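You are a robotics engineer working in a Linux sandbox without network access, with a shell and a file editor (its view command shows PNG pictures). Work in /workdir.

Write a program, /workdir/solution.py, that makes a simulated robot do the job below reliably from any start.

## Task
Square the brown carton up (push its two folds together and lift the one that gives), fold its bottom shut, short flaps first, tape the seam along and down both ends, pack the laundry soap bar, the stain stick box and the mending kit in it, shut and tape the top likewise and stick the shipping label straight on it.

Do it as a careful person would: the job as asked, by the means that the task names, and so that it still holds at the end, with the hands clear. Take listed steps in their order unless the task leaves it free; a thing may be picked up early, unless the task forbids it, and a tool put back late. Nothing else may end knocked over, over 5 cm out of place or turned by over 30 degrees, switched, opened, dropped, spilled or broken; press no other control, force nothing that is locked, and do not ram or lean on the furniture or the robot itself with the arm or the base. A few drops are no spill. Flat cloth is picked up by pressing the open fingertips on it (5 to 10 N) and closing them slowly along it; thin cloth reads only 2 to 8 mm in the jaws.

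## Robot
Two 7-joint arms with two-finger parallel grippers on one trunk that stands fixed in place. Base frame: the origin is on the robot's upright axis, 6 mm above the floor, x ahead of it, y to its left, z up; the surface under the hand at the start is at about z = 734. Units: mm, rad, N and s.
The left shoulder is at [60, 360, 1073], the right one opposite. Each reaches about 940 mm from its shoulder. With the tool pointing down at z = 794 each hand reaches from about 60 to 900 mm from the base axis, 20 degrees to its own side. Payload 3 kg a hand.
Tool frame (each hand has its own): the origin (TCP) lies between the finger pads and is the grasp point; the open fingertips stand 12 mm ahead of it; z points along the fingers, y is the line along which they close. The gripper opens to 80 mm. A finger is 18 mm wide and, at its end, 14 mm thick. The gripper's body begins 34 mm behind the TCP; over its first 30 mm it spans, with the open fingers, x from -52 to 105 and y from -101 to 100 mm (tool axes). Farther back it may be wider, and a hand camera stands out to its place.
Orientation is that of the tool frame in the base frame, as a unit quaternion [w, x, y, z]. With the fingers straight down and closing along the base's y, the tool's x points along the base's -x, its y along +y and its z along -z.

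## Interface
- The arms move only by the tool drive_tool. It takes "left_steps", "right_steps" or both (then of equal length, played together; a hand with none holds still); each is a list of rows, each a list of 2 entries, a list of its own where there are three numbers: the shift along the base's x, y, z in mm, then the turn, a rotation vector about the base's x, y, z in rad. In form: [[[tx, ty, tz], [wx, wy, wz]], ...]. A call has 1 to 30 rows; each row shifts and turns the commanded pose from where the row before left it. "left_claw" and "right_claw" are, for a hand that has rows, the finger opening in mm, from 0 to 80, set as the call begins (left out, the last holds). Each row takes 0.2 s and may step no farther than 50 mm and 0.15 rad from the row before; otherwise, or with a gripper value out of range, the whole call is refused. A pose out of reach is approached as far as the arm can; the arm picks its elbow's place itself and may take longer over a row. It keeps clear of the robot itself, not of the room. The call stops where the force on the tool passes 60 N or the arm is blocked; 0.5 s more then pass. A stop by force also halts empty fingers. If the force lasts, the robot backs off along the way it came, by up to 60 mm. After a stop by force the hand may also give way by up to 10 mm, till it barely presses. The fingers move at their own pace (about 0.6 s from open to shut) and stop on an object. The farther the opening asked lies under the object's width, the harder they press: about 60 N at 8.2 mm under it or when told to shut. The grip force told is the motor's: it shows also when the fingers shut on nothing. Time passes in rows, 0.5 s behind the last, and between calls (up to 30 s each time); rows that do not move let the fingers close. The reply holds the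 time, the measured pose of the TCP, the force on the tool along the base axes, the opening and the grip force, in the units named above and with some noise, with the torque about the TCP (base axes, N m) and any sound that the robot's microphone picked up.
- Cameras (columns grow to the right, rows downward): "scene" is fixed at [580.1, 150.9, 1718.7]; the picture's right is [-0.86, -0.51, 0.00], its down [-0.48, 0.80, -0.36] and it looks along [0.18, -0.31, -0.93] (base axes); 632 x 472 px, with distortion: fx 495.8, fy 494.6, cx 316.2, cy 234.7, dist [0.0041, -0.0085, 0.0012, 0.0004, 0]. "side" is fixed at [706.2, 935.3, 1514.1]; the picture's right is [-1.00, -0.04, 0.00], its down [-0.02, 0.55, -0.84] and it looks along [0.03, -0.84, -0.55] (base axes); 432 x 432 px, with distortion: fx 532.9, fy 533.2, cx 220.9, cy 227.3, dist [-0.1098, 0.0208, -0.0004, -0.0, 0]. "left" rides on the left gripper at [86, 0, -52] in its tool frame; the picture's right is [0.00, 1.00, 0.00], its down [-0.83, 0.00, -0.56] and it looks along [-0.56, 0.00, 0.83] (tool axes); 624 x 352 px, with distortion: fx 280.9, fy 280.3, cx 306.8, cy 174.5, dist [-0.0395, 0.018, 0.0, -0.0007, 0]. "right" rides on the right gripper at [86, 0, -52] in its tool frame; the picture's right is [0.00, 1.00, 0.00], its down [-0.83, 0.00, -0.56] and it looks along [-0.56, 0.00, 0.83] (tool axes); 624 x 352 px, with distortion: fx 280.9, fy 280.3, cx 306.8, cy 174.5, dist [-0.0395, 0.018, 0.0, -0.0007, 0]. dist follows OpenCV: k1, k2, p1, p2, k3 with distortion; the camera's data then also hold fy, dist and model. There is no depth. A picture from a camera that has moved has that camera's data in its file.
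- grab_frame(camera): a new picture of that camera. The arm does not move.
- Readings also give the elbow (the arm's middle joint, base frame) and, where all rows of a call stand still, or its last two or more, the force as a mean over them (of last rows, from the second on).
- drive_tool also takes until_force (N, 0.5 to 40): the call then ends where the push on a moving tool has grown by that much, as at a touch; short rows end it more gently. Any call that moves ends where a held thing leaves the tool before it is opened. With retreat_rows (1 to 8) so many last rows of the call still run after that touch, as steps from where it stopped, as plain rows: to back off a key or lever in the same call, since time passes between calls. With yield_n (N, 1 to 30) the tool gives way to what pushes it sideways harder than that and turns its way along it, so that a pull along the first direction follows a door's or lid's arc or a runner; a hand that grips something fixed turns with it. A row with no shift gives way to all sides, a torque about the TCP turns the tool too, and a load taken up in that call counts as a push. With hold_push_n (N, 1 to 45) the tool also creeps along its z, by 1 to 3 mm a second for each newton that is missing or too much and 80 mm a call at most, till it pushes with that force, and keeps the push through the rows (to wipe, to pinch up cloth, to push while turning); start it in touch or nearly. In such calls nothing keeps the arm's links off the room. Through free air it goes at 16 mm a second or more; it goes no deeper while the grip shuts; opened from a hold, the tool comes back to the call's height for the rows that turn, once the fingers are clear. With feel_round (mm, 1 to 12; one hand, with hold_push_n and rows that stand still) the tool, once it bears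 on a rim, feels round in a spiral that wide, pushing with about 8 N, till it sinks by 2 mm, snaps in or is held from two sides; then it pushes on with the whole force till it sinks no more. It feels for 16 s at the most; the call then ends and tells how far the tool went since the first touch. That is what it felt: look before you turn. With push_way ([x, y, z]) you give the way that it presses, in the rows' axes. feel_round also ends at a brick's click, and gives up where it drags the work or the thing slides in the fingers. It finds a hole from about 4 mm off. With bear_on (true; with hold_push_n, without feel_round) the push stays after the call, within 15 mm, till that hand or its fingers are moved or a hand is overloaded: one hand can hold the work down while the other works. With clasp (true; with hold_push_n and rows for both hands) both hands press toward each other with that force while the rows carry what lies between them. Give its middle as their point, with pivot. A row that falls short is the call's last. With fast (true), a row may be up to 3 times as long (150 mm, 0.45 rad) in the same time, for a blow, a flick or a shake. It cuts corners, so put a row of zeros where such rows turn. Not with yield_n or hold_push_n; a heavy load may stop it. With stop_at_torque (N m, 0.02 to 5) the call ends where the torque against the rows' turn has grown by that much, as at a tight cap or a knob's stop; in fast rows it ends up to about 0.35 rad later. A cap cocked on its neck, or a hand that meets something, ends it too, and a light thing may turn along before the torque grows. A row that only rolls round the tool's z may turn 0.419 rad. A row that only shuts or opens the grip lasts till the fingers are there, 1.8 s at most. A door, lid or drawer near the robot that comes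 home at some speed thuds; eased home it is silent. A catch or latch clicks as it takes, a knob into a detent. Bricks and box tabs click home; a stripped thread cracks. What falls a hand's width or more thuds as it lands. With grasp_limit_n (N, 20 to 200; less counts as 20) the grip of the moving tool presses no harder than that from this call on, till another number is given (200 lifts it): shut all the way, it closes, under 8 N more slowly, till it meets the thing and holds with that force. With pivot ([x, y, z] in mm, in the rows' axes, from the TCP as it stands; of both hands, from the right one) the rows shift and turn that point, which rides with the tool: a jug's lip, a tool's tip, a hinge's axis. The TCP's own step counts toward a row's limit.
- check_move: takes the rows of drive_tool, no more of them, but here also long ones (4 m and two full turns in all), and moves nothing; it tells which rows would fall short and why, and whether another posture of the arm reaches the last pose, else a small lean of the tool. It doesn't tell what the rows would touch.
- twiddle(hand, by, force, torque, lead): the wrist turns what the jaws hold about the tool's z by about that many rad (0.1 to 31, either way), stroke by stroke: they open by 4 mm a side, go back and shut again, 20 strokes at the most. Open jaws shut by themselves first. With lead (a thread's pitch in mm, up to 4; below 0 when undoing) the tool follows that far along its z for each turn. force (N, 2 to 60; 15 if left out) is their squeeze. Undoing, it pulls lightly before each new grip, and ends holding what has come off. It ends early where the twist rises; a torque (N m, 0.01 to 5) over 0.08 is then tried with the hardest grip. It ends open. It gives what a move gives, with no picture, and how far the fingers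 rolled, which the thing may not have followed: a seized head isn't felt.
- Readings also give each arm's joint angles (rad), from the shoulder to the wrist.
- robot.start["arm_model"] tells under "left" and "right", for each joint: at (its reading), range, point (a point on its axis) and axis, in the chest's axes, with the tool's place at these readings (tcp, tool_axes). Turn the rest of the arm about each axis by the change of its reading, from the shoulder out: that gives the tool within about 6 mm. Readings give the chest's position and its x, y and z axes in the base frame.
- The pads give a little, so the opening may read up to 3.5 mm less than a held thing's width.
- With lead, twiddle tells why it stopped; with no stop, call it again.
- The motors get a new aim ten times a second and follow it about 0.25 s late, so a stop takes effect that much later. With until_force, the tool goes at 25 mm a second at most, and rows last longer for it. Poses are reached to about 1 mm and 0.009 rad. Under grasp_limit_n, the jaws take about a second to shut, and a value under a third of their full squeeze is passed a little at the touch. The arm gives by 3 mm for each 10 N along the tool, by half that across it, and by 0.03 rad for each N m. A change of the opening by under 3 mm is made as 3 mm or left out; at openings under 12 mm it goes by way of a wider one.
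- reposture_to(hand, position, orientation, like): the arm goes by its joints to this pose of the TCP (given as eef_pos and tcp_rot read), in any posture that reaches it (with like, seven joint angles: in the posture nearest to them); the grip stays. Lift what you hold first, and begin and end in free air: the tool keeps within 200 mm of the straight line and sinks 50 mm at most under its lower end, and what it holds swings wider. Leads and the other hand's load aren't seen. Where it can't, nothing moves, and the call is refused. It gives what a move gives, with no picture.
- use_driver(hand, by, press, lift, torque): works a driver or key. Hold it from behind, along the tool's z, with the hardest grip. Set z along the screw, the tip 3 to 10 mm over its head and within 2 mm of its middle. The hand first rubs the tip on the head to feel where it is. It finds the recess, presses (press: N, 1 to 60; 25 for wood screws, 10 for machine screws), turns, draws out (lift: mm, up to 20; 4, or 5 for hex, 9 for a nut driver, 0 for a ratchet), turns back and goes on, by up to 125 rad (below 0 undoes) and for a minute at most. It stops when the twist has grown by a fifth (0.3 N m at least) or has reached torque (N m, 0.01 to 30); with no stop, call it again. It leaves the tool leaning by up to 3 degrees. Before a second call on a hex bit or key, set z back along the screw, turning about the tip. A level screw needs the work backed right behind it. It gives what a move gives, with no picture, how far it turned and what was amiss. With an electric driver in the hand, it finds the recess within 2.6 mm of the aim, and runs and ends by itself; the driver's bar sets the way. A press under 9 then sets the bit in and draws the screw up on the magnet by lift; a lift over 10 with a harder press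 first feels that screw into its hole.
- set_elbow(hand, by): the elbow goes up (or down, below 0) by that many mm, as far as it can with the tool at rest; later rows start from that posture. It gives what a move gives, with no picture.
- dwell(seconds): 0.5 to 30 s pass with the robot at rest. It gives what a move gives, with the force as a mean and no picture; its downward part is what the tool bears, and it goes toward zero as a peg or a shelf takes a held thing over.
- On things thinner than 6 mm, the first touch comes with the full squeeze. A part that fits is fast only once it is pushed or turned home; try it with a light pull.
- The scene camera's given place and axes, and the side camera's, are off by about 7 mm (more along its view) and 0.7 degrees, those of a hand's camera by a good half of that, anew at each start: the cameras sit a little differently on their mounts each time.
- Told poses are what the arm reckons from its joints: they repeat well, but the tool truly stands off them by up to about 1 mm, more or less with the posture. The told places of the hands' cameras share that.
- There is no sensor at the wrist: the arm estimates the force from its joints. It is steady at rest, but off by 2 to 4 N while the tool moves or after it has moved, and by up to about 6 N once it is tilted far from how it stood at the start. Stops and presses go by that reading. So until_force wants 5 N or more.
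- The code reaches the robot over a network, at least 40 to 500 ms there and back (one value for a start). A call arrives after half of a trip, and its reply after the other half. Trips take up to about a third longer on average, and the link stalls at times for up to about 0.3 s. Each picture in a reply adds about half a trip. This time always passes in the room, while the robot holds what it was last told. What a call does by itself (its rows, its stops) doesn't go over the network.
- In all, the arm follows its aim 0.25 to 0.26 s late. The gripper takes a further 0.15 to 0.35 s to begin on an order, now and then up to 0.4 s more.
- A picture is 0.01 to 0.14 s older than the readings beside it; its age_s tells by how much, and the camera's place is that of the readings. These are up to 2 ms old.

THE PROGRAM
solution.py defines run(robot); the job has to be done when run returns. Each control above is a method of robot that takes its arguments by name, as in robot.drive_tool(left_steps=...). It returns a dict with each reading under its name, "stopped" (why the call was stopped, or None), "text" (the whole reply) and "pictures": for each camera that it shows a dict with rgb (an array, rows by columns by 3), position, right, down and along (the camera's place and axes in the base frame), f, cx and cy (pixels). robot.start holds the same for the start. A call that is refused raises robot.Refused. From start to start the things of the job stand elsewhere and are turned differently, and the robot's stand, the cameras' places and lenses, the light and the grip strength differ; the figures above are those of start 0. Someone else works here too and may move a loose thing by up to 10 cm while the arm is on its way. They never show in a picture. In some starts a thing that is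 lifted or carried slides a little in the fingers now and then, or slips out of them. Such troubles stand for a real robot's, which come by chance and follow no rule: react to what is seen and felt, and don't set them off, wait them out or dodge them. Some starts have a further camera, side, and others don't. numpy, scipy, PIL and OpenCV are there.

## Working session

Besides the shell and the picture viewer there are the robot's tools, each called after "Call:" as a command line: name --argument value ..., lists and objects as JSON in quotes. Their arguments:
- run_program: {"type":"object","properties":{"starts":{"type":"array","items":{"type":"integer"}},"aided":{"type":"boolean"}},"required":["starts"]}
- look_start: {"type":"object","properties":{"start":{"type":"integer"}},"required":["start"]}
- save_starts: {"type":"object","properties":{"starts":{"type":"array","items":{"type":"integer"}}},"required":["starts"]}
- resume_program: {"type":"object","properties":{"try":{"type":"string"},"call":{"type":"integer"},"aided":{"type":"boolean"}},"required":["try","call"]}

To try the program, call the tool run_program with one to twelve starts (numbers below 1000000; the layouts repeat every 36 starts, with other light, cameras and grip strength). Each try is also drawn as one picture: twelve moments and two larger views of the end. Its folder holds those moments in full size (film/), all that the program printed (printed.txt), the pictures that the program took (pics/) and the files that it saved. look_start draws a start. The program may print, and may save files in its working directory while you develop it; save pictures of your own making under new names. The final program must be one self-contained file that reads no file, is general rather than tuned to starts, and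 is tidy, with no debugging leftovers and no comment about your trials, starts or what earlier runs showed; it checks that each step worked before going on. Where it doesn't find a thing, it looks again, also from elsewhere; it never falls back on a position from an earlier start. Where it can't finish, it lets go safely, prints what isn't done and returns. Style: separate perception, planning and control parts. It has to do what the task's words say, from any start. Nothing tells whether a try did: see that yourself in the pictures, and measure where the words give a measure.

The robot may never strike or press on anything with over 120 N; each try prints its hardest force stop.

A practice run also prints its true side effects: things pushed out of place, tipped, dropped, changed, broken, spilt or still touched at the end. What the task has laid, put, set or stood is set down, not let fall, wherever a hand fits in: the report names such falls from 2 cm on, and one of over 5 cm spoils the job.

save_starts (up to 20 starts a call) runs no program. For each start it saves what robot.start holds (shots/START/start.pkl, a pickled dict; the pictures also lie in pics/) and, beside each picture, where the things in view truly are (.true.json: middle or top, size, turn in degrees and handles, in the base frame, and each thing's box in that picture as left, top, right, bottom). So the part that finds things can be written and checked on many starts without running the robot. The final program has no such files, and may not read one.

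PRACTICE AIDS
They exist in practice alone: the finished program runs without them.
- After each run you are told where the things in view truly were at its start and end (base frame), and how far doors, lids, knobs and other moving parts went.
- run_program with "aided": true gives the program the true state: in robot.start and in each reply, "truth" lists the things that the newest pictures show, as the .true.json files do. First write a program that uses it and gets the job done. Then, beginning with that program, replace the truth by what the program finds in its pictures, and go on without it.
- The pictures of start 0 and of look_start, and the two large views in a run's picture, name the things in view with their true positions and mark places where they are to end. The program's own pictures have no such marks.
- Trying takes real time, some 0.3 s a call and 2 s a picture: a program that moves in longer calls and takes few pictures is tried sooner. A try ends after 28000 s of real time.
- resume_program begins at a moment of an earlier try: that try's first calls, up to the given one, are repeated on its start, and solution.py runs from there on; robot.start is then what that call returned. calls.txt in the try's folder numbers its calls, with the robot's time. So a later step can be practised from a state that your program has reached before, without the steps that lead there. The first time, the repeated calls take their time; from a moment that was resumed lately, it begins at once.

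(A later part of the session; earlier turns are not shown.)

```bash
cd /workdir && ls && cat dev/lib0.py
```

```text
dev
last
mk
pics
runs
shots
solution.py
start0
tools
v
import numpy as np, cv2, json, pickle
from scipy.spatial.transform import Rotation as Rot
np.set_printoptions(precision=1, suppress=True, linewidth=160)
A=lambda *v: np.array(v,float)
X,Y,Z=np.eye(3)
def unit(v): v=np.asarray(v,float); return v/np.linalg.norm(v)
def rv(v): return Rot.from_rotvec(v).as_matrix()
def rz(a): return rv(Z*a)
def q2m(q): return Rot.from_quat([q[1],q[2],q[3],q[0]]).as_matrix()
def frame(z,x=None,y=None):
    z=unit(z)
    if x is not None:
        x=unit(x-z*np.dot(x,z)); y=np.cross(z,x)
    else:
        y=unit(y-z*np.dot(y,z)); x=np.cross(y,z)
    return np.c_[x,y,z]
DOWN=frame(-Z,x=-X)
rad=np.radians
def fm(v,n=1): return ','.join(f'{x:.{n}f}' for x in v)
class Bot:
    q=False
    def __init__(s,robot):
        s.r=robot; s.last=robot.start; s.cmd={h:s.pose(h) for h in('left','right')}; s.n=0; s.T={}; s.upd(robot.start); s.calls=0
    def upd(s,rep):
        t=rep.get('truth')
        if t:
            if isinstance(t,dict): t=t.get('things',t)
            for x in t: s.T[x['name']]=x
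            s.fresh=t
    def pose(s,h): return np.array(s.last[h+'_eef_pos'],float),q2m(s.last[h+'_tcp_rot'])
    def F(s,h): return np.array(s.last[h+'_force'],float)
    def gap(s,h): return s.last[h+'_finger_gap']
    def show(s,tag='',hs=('left','right')):
        print(f"[{s.calls}] {tag} t={s.last['time']:.1f}",*[f"|{h[0]} {fm(s.pose(h)[0],0)} e {fm(s.pose(h)[0]-s.cmd[h][0])} F {fm(s.F(h))} g{s.gap(h):.0f}"+(' q '+fm(s.last[h+'_joint angles']) if s.q else '') for h in hs], (s.last['stopped'] or '')[:60])
    def pic(s,cam,name=None):
        rep=s.r.grab_frame(camera=cam); s.calls+=1; s.upd(rep); p=rep['pictures'][cam]
        if name:
            cv2.imwrite(f'{name}.png',p['rgb'][:,:,::-1]); d={k:v for k,v in p.items() if k!='rgb'}
            d['truth']=rep.get('truth'); d['poses']={h:s.pose(h) for h in('left','right')}
            pickle.dump(d,open(f'{name}.pkl','wb'))
        return p
    def path(s,left=None,right=None,step=40,turn=0.13,hold=0,tag='',**kw):
        """left/right: lists of (p,R) waypoints, of equal length"""
        W={h:w for h,w in(('left',left),('right',right)) if w is not None}
        n=len(next(iter(W.values())))
        rows={h:[] for h in W}; poses={h:[] for h in W}; cur=dict(s.cmd)
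        for i in range(n):
            d={}
            for h in W:
                p,R=W[h][i]; p=cur[h][0] if p is None else np.asarray(p,float); R=cur[h][1] if R is None else R
                d[h]=(p-cur[h][0],Rot.from_matrix(R@cur[h][1].T).as_rotvec())
            k=max(1,*[int(np.ceil(max(np.linalg.norm(a)/step,np.linalg.norm(b)/turn))) for a,b in d.values()])
            for h in W:
                for j in range(k):
                    rows[h].append([(d[h][0]/k).tolist(),(d[h][1]/k).tolist()])
                    cur[h]=(cur[h][0]+d[h][0]/k,rv(d[h][1]/k)@cur[h][1]); poses[h].append(cur[h])
        for h in W:
            rows[h]+=[[[0,0,0],[0,0,0]]]*hold; poses[h]+=[cur[h]]*hold
        N=len(next(iter(rows.values())))
        for a in range(0,N,30):
            rep=s.r.drive_tool(**{h+'_steps':rows[h][a:a+30] for h in W},**kw); s.calls+=1
            s.last=rep; s.upd(rep)
            for h in W: s.cmd[h]=poses[h][min(a+30,N)-1]
            if rep['stopped'] or 'hold_push_n' in kw or 'yield_n' in kw:
                if tag is not None: s.show(tag,list(W))
                for h in W: s.cmd[h]=s.pose(h)
                if rep['stopped']: return rep
            extra=[l for l in rep['text'].split('\n') if not l.startswith(('left','right','time','chest','stops so'))]
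            if extra: print('   NOTE',extra)
            for h in W:
                if np.linalg.norm(s.pose(h)[0]-s.cmd[h][0])>6+0.6*np.linalg.norm(s.F(h)):
                    print('   SHORT',h,s.pose(h)[0]-s.cmd[h][0],fm(s.last[h+'_joint angles'],2),s.r.check_move(**{h+'_steps':[[(s.cmd[h][0]-s.pose(h)[0]).tolist(),[0,0,0]]]})['text'][:400]); s.calls+=1; s.cmd[h]=s.pose(h)
        if tag is not None: s.show(tag,list(W))
        return rep
    def go(s,h,p=None,R=None,claw=None,**kw):
        if claw is not None: kw[h+'_claw']=claw
        return s.path(**{h:[(p,R)]},**kw)
    def rel(s,h,d,**kw): return s.go(h,s.cmd[h][0]+np.asarray(d,float),**kw)
    def both(s,l,r,**kw): return s.path(left=[l],right=[r],**kw)
    def grip(s,h,w,**kw): return s.go(h,claw=w,hold=2,**kw)
    def repost(s,h,p,R,like=None):
        q=Rot.from_matrix(R).as_quat(); kw={} if like is None else {'like':[float(v) for v in like]}
        s.last=s.r.reposture_to(hand=h,position=[float(v) for v in p],orientation=[q[3],q[0],q[1],q[2]],**kw); s.calls+=1
        s.cmd[h]=s.pose(h); s.show('repost',[h])
CAMP=A(86,0,-52); CAMR=np.c_[A(0,1,0),unit(A(-.8275,0,-.5615)),unit(A(-.5615,0,.8275))]
def look_pose(target,direction,dist,right):
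    a=unit(direction); r=unit(right-a*np.dot(right,a)); Rc=np.c_[r,np.cross(a,r),a]
    R=Rc@CAMR.T
    return target-a*dist-R@CAMP,R
def ray(c,uv):
    K=np.array([[c['f'],0,c['cx']],[0,c['fy'],c['cy']],[0,0,1.]])
    n=cv2.undistortPoints(np.asarray(uv,float).reshape(-1,1,2),K,np.asarray(c['dist'],float)).reshape(-1,2)
    return n[:,:1]*np.asarray(c['right'])+n[:,1:]*np.asarray(c['down'])+np.asarray(c['along'])
def onz(c,uv,z):
    d=ray(c,uv); o=np.asarray(c['position']); return o+d*((z-o[2])/d[:,2:])
def proj(c,P):
    K=np.array([[c['f'],0,c['cx']],[0,c['fy'],c['cy']],[0,0,1.]])
    Q=(np.asarray(P,float).reshape(-1,3)-c['position'])@np.c_[c['right'],c['down'],c['along']]
    return cv2.projectPoints(Q,np.zeros(3),np.zeros(3),K,np.asarray(c['dist'],float))[0].reshape(-1,2)
def angles(b):
    o={}
    for n,t in b.T.items():
        if 'now' in t: o[''.join(w[0] for w in n.split()[2:]).replace('f','',0)]=t['now']
    c=b.T['brown carton']
    print('     ',c['centre'],c['yaw'],c['tilt'],' '.join(f'{k}={o[k]:.0f}' for k in sorted(o,key=lambda k:k[1:]+k[0])))
class Fr:
    def __init__(s,o,R): s.o=np.asarray(o,float); s.R=R
    def __call__(s,*v): return s.o+s.R@np.asarray(v[0] if len(v)==1 else v,float)
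    def d(s,*v): return s.R@np.asarray(v[0] if len(v)==1 else v,float)
    def inv(s,p): return (np.asarray(p,float)-s.o)@s.R
    def tip(s,p,z,x=None,y=None):
        R=s.R@frame(A(*z),None if x is None else A(*x),None if y is None else A(*y)); return s(p)-12*R[:,2],R
def cframe(b):
    c=b.T['brown carton']; return Fr(A(c['centre'][0],c['centre'][1],c['centre'][2]-2),rz(rad(c['yaw']+90)))
import builtins
_log=[None]
def print(*a,**k):
    if _log[0] is None: return builtins.print(*a,**k)
    builtins.print(*a,file=_log[0],flush=True)
def logto(): _log[0]=open('log.txt','w')
def angles(b):
    o={}
    T={t['name']:t for t in b.fresh}
    for n,t in T.items():
        if 'now' in t: o[''.join(w[0] for w in n.split()[2:4])]=t['now']
    c=T.get('brown carton')
    print('     ',*((c['centre'],c['yaw'],c['tilt']) if c else ()),' '.join(f'{k}={o[k]:.0f}' for k in sorted(o,key=lambda k:k[1:]+k[0]) if abs(o[k])>1.5))
def move_good(b,name,to,h='left'):
    t=b.T[name]; a=(t['yaw']+90)%180-90; R=rz(rad(a))@DOWN; p=A(*t['centre']); p[2]=t['foot_top_z'][0]+20
    b.path(**{h:[(p+Z*100,R),(p,R)],h+'_claw':80},tag=None); b.grip(h,0,grasp_limit_n=20,tag=None)
    q=A(to[0],to[1],p[2]+1)
    b.path(**{h:[(p+Z*100,R),(q+Z*100,DOWN),(q,DOWN)]},tag=None); b.grip(h,80,tag=None); b.rel(h,Z*120,tag=None)
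```

```bash
cd /workdir && cat dev/sq.py && cat dev/e3.py && cat dev/kin.py && cat mk last && cat tools/mont.py tools/ortho.py
```

```text
def LL(W,y,z,t,x=0):
    t=rad(t); zz=A(0,-np.sin(t),-np.cos(t)); xx=A(0,-np.cos(t),np.sin(t)); return W.tip(A(x,y,z)-9*xx,zz,x=xx)
def RR(W,y,z,t,x=0):
    t=rad(t); zz=A(0,np.sin(t),-np.cos(t)); yy=A(0,np.cos(t),np.sin(t)); return W.tip(A(x,y,z)+40*yy,zz,y=yy)
def st(W,a,c):
    t=np.clip(a-25,8,56); a=rad(a); d=unit(A(240+170*np.cos(a),170*np.sin(a)))
    return LL(W,120-c+3*np.sin(a)**4,1+17*np.sin(rad(t))-(2*np.sin(rad(t-8)))+max(0,t-50),t),RR(W,-120-170*np.cos(a)-4*np.sin(a)+c*d[0],2+170*np.sin(a)-c*d[1]*.7+4*np.sin(a)**4,15)
def arc(b,W,a0,a1,c0,c1):
    n=int(abs(a1-a0)/2.5)+2
    P=[st(W,a,c) for a,c in zip(np.linspace(a0,a1,n)[1:],np.linspace(c0,c1,n)[1:])]
    b.path(left=[p[0] for p in P],right=[p[1] for p in P],hold=2,tag=str(a1)); angles(b)
def square(b,W):
    b.both(LL(W,127,120,8),RR(W,-297,120,15),left_claw=45,right_claw=80)
    tl,zl,tr,zr=(8,3,15,8)
    b.both(LL(W,127,15,tl),RR(W,-297,20,tr),tag=None)
    b.both(LL(W,127,zl,tl),RR(W,-297,zr,tr),step=5)
    b.both(LL(W,110,zl,tl),RR(W,-280,zr,tr),step=3)
    arc(b,W,2,15,10,6); arc(b,W,15,30,6,2); arc(b,W,30,60,2,2);  arc(b,W,60,90,2,2)
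def look(b,tag=None):
    b.pic('scene',tag and tag+'_sc'); b.pic('side',tag and tag+'_sd'); angles(b)
def clasp_pose(W,s,pt,half,alpha,tilt):
    """s=+1 left. pt=(x,z) contact; alpha: turn about +y; tilt: lean toward camera side"""
    R0=frame(A(0,-s,0),x=Z); Rt=rv(Y*rad(alpha))@R0@rv(Y*rad(-tilt))
    tip=A(pt[0],s*(half+8*abs(np.sin(rad(tilt)))),pt[1])
    return W(tip-12*Rt[:,2]),W.R@Rt
def stand(b,W):
    P=lambda pt,half,a,t: (clasp_pose(W,1,pt,half,a,t),clasp_pose(W,-1,pt,half,a,t))
    def run(L,**kw): b.path(left=[p[0] for p in L],right=[p[1] for p in L],**kw); angles(b)
    run([P((-12,260),170,0,60),P((-12,89),150,0,20)],left_claw=36,right_claw=36)
    run([P((-12,89),130,0,20)]); run([P((-12,89),119,0,20)],step=3,hold=2)
    run([P((-12,200),119,0,0)],step=15)
    run([P((-12,200),119,90,0)])
    run([P((-12,160),119,90,0)]); run([P((-12,147),119,90,0)],step=3,hold=2)
    look(b,'st')
    run([P((-12,147),130,90,0)],step=3); run([P((-12,150),170,90,0),P((-12,340),230,90,0)])
def flap_pose(W,s,y,z,lean=12):
    zz=A(-np.sin(rad(lean)),0,-np.cos(rad(lean)))
    return W.tip((12,s*(y+47),z),zz,x=(-1,0,0))
def stand_frame(b,table,turn=0):
    """x across (front->back), y along seam to the left wall, then turned"""
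    T={t['name']:t for t in b.fresh}; g=lambda n:A(*T['brown carton'+n]['centre'])
    l,r=g(' left wall'),g(' right wall'); o=(l+r)/2; o[2]=table; d=l-r
    return Fr(o,rz(np.arctan2(d[1],d[0])-np.pi/2+turn))
def seam_frame(b,table):
    C=stand_frame(b,table,np.pi/2)
    if C.R[0,0]<0: C.R=rz(np.pi)@C.R
    return C
def fa(a,r): a=rad(a); return (122-r*np.sin(a)+9*np.cos(a),183+r*np.cos(a)+4*np.sin(a))
def long_pose(C,s,a,r,H,x=0,press=0):
    a=rad(a); t=rad(25); zz=A(0,-s*np.sin(t),-np.cos(t)); xx=A(0,s*np.cos(t),-np.sin(t))
    n=A(0,s*np.cos(a),np.sin(a)); d=A(0,-s*np.sin(a),np.cos(a))
    return C.tip(A(x,s*85,H)+r*d+n*(4+8*abs(n@xx)-press),zz,x=xx)
def run(robot):
    logto(); b=Bot(robot); look(b); C=stand_frame(b,733)
    def run(L,**kw): b.path(left=[flap_pose(C,1,*p) for p in L],right=[flap_pose(C,-1,*p) for p in L],**kw); angles(b)
    run([fa(a,45) for a in range(50,111,10)],hold=2)
    for a in (125,135,145,155):
        run([fa(a,42)],step=2,hold=2)
        if b.F('left')[2]>8: break
    run([fa(a,42) for a in range(a,59,-10)],hold=2)
    run([fa(a,42) for a in range(60,a+1,5)],hold=2)
    b.r.dwell(seconds=30); b.calls+=1
    run([fa(a,42) for a in range(a,59,-10)],hold=2)
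    run([(90,300),(200,340)]); look(b,'a'); C=stand_frame(b,733)
    P=lambda C,z: C.tip((-87,0,z),(0,0,-1),x=(0,-1,0))
    b.path(left=[P(C,320),P(C,245)],left_claw=60); b.grip('left',0,grasp_limit_n=25)
    def out(a): return (C(A(-87,0,186)+rv(-Y*rad(a))@A(0,0,71)),C.R@rv(-Y*rad(a))@C.R.T@P(C,0)[1])
    b.path(left=[out(a) for a in range(0,41,5)]); angles(b)
    b.path(left=[out(a) for a in range(40,-1,-5)]); angles(b)
    a0=np.arctan2(C.R[1,0],C.R[0,0]); o1=A(570,-150,733)
    b.path(left=[P(Fr(C.o+(o1-C.o)*t,rz(a0+(-np.pi/2-a0)*t)),246) for t in np.linspace(0,1,25)]); angles(b)
    b.grip('left',40); b.rel('left',Z*70); look(b,'b'); C=seam_frame(b,733)
    def run(L,**kw): b.path(left=[long_pose(C,1,*p) for p in L],right=[long_pose(C,-1,*p) for p in L],**kw); angles(b)
    run([(-25,150,186)],left_claw=60,right_claw=60); run([(-15,65,186),(0,60,186)])
    for a in (10,20,30,50,70,85,90):
        run([(a,55,186)],step=3,hold=2)
        if np.linalg.norm(b.F('left'))>20: break
    look(b,'c')
    run([(a,55,186) for a in range(a,19,-10)]); look(b,'d')
from lib0 import *
class Kin:
    def __init__(s,start,h):
        m=start['arm_model'][h]; o=np.array(start['chest position'])
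        s.q0=np.array(m['at']); s.lo,s.hi=np.array(m['range']).T; s.P=np.array(m['point'])+o; s.Ax=np.array([unit(a) for a in m['axis']])
        s.tcp=np.array(m['tcp'])+o; s.R0=np.array(m['tool_axes']).T
        s.K=[np.cross(np.eye(3),a) for a in s.Ax]; s.K2=[k@k for k in s.K]
    def fk(s,q):
        R=np.eye(3); t=np.zeros(3); P=[]; Ax=[]
        for i in range(7):
            P.append(R@s.P[i]+t); Ax.append(R@s.Ax[i]); a=q[i]-s.q0[i]
            Q=np.eye(3)+np.sin(a)*s.K[i]+(1-np.cos(a))*s.K2[i]
            t=t+R@(s.P[i]-Q@s.P[i]); R=R@Q
        return R@s.tcp+t,R@s.R0,np.array(P),np.array(Ax)
    def ik(s,p,R,q,it=60,ns=0.15):
        q=q.copy(); mid=(s.lo+s.hi)/2; half=(s.hi-s.lo)/2
        for k in range(it):
            t,Q,P,Ax=s.fk(q); e=np.r_[(p-t)/300,cv2.Rodrigues(R@Q.T)[0].ravel()]
            J=np.r_[np.cross(Ax,t-P).T/300,Ax.T]
            Jp=J.T@np.linalg.inv(J@J.T+1e-3*np.eye(6))
            u=(q-mid)/half; g=-ns*(u**5*3+.1*u) if k<it-8 else np.zeros(7)
            d=Jp@e+g-Jp@(J@g); n=np.abs(d).max()
            q=np.clip(q+d*min(1,.4/max(n,1e-9)),s.lo+.02,s.hi-.02)
        t,Q,_,_=s.fk(q)
        return q,np.linalg.norm(p-t)+300*np.linalg.norm(cv2.Rodrigues(R@Q.T)[0])
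    def margin(s,q): return np.minimum(q-s.lo,s.hi-q).min()
#!/bin/bash
cat /workdir/dev/lib0.py "$@" > /workdir/solution.py
#!/bin/bash
ls -d /workdir/runs/* | sort -V | tail -${1:-1} | head -1
import sys, cv2, numpy as np
def mont(files, out, cols=3, scale=1.0, labels=None):
    ims=[cv2.imread(f) if isinstance(f,str) else f for f in files]
    ims=[cv2.resize(i,None,fx=scale,fy=scale,interpolation=cv2.INTER_CUBIC if scale>1 else cv2.INTER_AREA) for i in ims]
    h=max(i.shape[0] for i in ims); w=max(i.shape[1] for i in ims)
    rows=(len(ims)+cols-1)//cols
    M=np.zeros((rows*h,cols*w,3),np.uint8)
    for k,i in enumerate(ims):
        r,c=divmod(k,cols); M[r*h:r*h+i.shape[0],c*w:c*w+i.shape[1]]=i
        t=labels[k] if labels else (files[k][-28:] if isinstance(files[k],str) else str(k))
        cv2.putText(M,t,(c*w+3,r*h+14),0,0.45,(0,255,255),1)
    cv2.imwrite(out,M)
if __name__=='__main__':
    mont(sys.argv[4:],sys.argv[1],int(sys.argv[2]),float(sys.argv[3]))
import sys; sys.path.insert(0,'/workdir/dev')
from lib0 import *
def load(f):
    c=pickle.load(open(f+'.pkl','rb')); c['bgr']=cv2.imread(f+'.png'); c['rgb']=c['bgr'][:,:,::-1]; return c
def ortho(c,o,ex,ey,xr,yr,s=3,grid=20):
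    xs=np.arange(xr[0],xr[1],1/s); ys=np.arange(yr[0],yr[1],1/s)
    P=o+xs[None,:,None]*ex+ys[:,None,None]*ey
    Q=(P-c['position'])@np.c_[c['right'],c['down'],c['along']]
    x=Q[...,0]/Q[...,2]; y=Q[...,1]/Q[...,2]; r=x*x+y*y; k1,k2,p1,p2,_=c['dist']; g=1+k1*r+k2*r*r
    u=c['f']*(x*g+2*p1*x*y+p2*(r+2*x*x))+c['cx']; v=c['fy']*(y*g+p1*(r+2*y*y)+2*p2*x*y)+c['cy']
    im=cv2.remap(np.ascontiguousarray(c['rgb'][:,:,::-1]),u.astype('f4'),v.astype('f4'),cv2.INTER_CUBIC)
    if grid:
        g=im.copy()
        for x in range(int(np.ceil(xr[0]/grid))*grid,xr[1],grid):
            cv2.line(g,(int((x-xr[0])*s),0),(int((x-xr[0])*s),9999),(0,255,255) if x else (0,0,255),1)
        for y in range(int(np.ceil(yr[0]/grid))*grid,yr[1],grid):
            cv2.line(g,(0,int((y-yr[0])*s)),(9999,int((y-yr[0])*s)),(0,255,255) if y else (0,0,255),1)
        im=cv2.addWeighted(im,.7,g,.3,0)
        for x in range(int(np.ceil(xr[0]/grid))*grid,xr[1],grid): cv2.putText(im,str(x),(int((x-xr[0])*s)+1,10),0,.35,(0,0,255))
        for y in range(int(np.ceil(yr[0]/grid))*grid,yr[1],grid): cv2.putText(im,str(y),(0,int((y-yr[0])*s)-1),0,.35,(0,0,255))
    return im
```

View /workdir/start0/pics/000_scene.png

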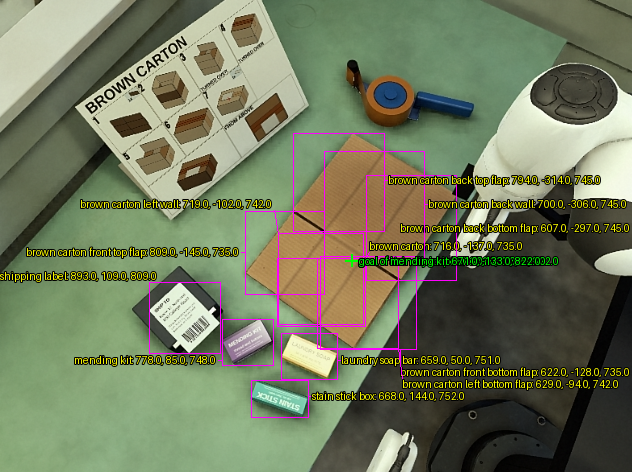

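```bash
cd /workdir && ls runs runs/014_start2 v && tail -30 runs/014_start2/log.txt && tail -5 runs/014_start2/calls.txt
```

```text
runs:
003_start11
004_start11
005_start2
006_start2
007_start2
008_start2
009_start2
010_start2
011_start2
012_start2
013_start2
014_start2

runs/014_start2:
a_sc.pkl
a_sc.png
a_sd.pkl
a_sd.png
b_sc.pkl
b_sc.png
b_sd.pkl
b_sd.png
c_sc.pkl
c_sc.png
c_sd.pkl
c_sd.png
calls.txt
d_sc.pkl
d_sc.png
d_sd.pkl
d_sd.png
film
film.png
log.txt
pics
printed.txt
solution.py

v:
a.png
      [578.0, -142.0, 878.0] -82.0 55 fb=-4 lb=96 rb=96 bw=92 lw=88 rw=88
[18]  t=256.3 |l 550,-149,991 e -0.6,-0.3,1.0 F -0.9,-0.8,-0.1 g3 
      [550.0, -146.0, 869.0] -82.0 90 lb=96 rb=96 bw=92 lw=88 rw=88
[19]  t=261.9 |l 570,-63,991 e 0.5,0.1,0.1 F -1.3,-0.8,-1.0 g3 
      [573.0, -63.0, 869.0] -180.0 90 lb=95 rb=94 bw=92 lw=88 rw=88
[20]  t=263.6 |l 570,-63,991 e 0.5,0.0,0.1 F -1.7,-0.6,-1.0 g40 
[21]  t=264.6 |l 570,-62,1062 e -0.4,0.5,1.1 F -0.7,-0.4,-1.9 g40 
      [573.0, -63.0, 869.0] -180.0 90 lb=95 rb=94 bw=92 lw=88 rw=88
[24]  t=268.1 |l 570,16,1062 e 0.3,0.8,1.2 F -0.9,-1.1,-1.2 g60 |r 571,-313,1061 e 0.1,0.5,0.5 F -1.6,0.0,2.4 g60 
      [573.0, -63.0, 869.0] -180.0 90 lb=95 rb=94 bw=92 lw=88 rw=88
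[25]  t=269.5 |l 571,-48,990 e 0.7,0.3,0.6 F 0.2,0.6,-0.8 g60 |r 570,-251,990 e -0.4,0.2,0.6 F -1.1,-2.2,0.7 g60 
      [573.0, -62.0, 869.0] -180.0 90 lb=95 rb=94 bw=92 lw=88 rw=88
[26]  t=271.2 |l 571,-57,988 e 0.5,2.0,1.8 F -1.5,3.6,-0.4 g60 |r 571,-242,987 e -0.1,-1.6,1.4 F -0.1,-4.9,2.9 g60 
      [573.0, -62.0, 869.0] -180.0 90 bb=8 fb=9 lb=95 rb=94 bw=92 lw=88 rw=88
[27]  t=273.0 |l 571,-66,987 e 1.1,3.6,1.8 F -0.9,6.5,0.6 g60 |r 571,-233,987 e -0.2,-2.9,1.9 F -1.3,-8.1,3.2 g60 
      [573.0, -62.0, 869.0] -180.0 90 bb=17 fb=17 lb=95 rb=94 bw=92 lw=88 rw=88
[28]  t=274.8 |l 571,-76,984 e 1.1,3.3,2.1 F -1.7,6.1,2.4 g60 |r 571,-222,983 e 0.0,-2.8,1.5 F -1.1,-8.7,4.1 g60 
      [573.0, -62.0, 869.0] -180.0 90 bb=27 fb=28 lb=95 rb=94 bw=92 lw=88 rw=88
[29]  t=277.3 |l 572,-95,971 e 1.3,2.9,1.4 F -1.3,5.8,1.1 g60 |r 571,-204,971 e 0.2,-2.5,1.0 F -1.5,-6.5,2.9 g60 
      [574.0, -61.0, 869.0] -180.0 90 bb=47 fb=48 lb=95 rb=94 bw=92 lw=88 rw=88
[30]  t=280.8 |l 571,-107,956 e 0.9,2.9,3.1 F -1.0,7.2,4.1 g60 |r 571,-192,955 e 0.4,-2.0,2.2 F -1.4,-7.6,6.8 g60 
      [573.0, -61.0, 869.0] -180.0 90 bb=65 fb=66 lb=95 rb=94 bw=92 lw=88 rw=88
[31]  t=283.3 |l 571,-111,946 e 0.8,2.5,4.3 F 0.4,4.9,5.3 g60 |r 572,-188,945 e 0.9,-2.2,3.4 F 0.3,-6.7,8.1 g60 
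      [574.0, -61.0, 869.0] -180.0 90 bb=80 fb=79 lb=95 rb=94 bw=92 lw=88 rw=88
[32]  t=284.6 |l 571,-112,941 e 1.0,2.2,3.5 F -1.4,4.3,5.9 g60 |r 571,-186,941 e 0.6,-1.1,3.5 F -1.1,-4.3,9.4 g60 
      [574.0, -61.0, 869.0] -180.0 90 bb=85 fb=84 lb=95 rb=94 bw=92 lw=88 rw=88
      [574.0, -61.0, 869.0] -180.0 90 bb=85 fb=84 lb=95 rb=94 bw=92 lw=88 rw=88
[35]  t=287.0 |l 570,-69,985 e -0.2,0.5,0.5 F -0.5,-1.4,-1.7 g60 |r 571,-230,986 e -0.2,-0.4,0.7 F 0.0,3.0,-0.1 g60 
      [572.0, -61.0, 869.0] -180.0 90 bb=44 fb=44 lb=95 rb=94 bw=92 lw=88 rw=88
      [572.0, -61.0, 869.0] -180.0 90 bb=44 fb=44 lb=95 rb=94 bw=92 lw=88 rw=88
97 284.7 s grab_frame
98 284.8 s grab_frame
99 287.0 s drive_tool
100 287.0 s grab_frame
101 287.1 s grab_frame
```

```bash
cd /workdir && python3 tools/mont.py v/a.png 2 1.5 runs/014_start2/d_sc.png runs/014_start2/d_sd.png
```

```text
(no output)
```

View /workdir/v/a.png

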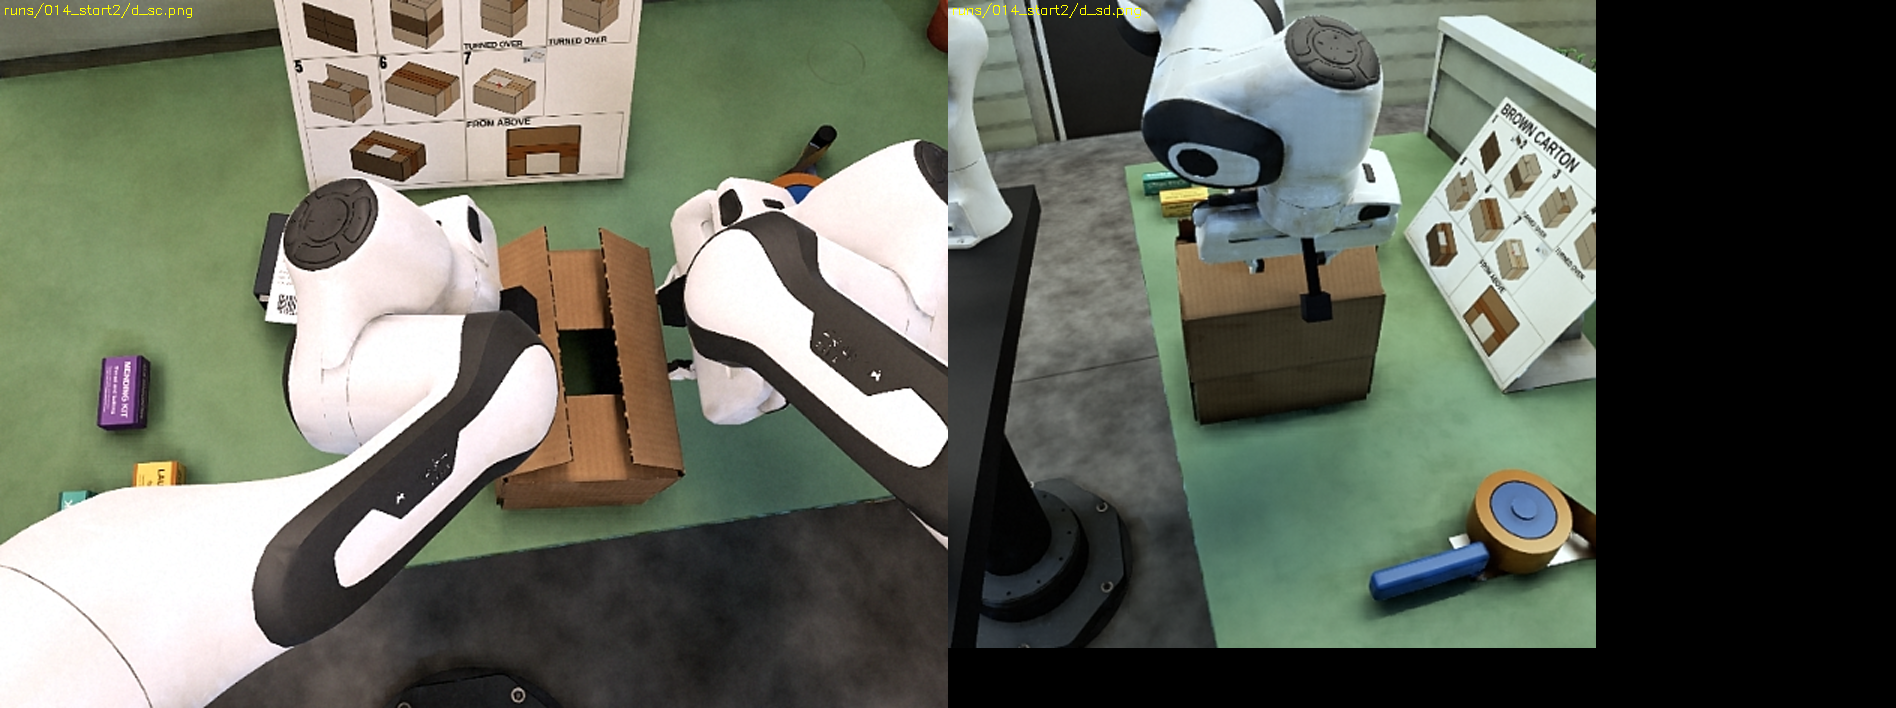

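```bash
cd /workdir && ls runs/00[3-8]*/*.png | tr '\n' ' '
```

```text
runs/003_start11/board0.png runs/003_start11/board1.png runs/003_start11/board2.png runs/003_start11/board3.png runs/003_start11/film.png runs/003_start11/gun0.png runs/003_start11/gun1.png runs/003_start11/gun2.png runs/003_start11/gun3.png runs/003_start11/gun4.png runs/003_start11/gun5.png runs/003_start11/lab0.png runs/003_start11/lab1.png runs/003_start11/side.png runs/004_start11/board0.png runs/004_start11/board1.png runs/004_start11/board2.png runs/004_start11/film.png runs/004_start11/gun0.png runs/004_start11/gun1.png runs/004_start11/gun2.png runs/004_start11/gun3.png runs/004_start11/gun4.png runs/004_start11/hand0.png runs/004_start11/hand1.png runs/004_start11/hand2.png runs/004_start11/lab0.png runs/004_start11/lab1.png runs/005_start2/film.png runs/005_start2/l0.png runs/005_start2/l1.png runs/005_start2/r0.png runs/005_start2/r1.png runs/005_start2/s1.png runs/005_start2/s2.png runs/005_start2/s3.png runs/006_start2/film.png runs/006_start2/s1.png runs/007_start2/film.png runs/007_start2/l1.png runs/007_start2/s1.png runs/007_start2/s2.png runs/007_start2/s3.png runs/007_start2/s4.png runs/008_start2/film.png runs/008_start2/s1.png runs/008_start2/s2.png runs/008_start2/s3.png runs/008_start2/s4.png 
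```

```bash
cd /workdir && python3 tools/mont.py v/a.png 2 1.5 runs/004_start11/gun[0-4].png runs/003_start11/gun0.png
```

```text
(no output)
```

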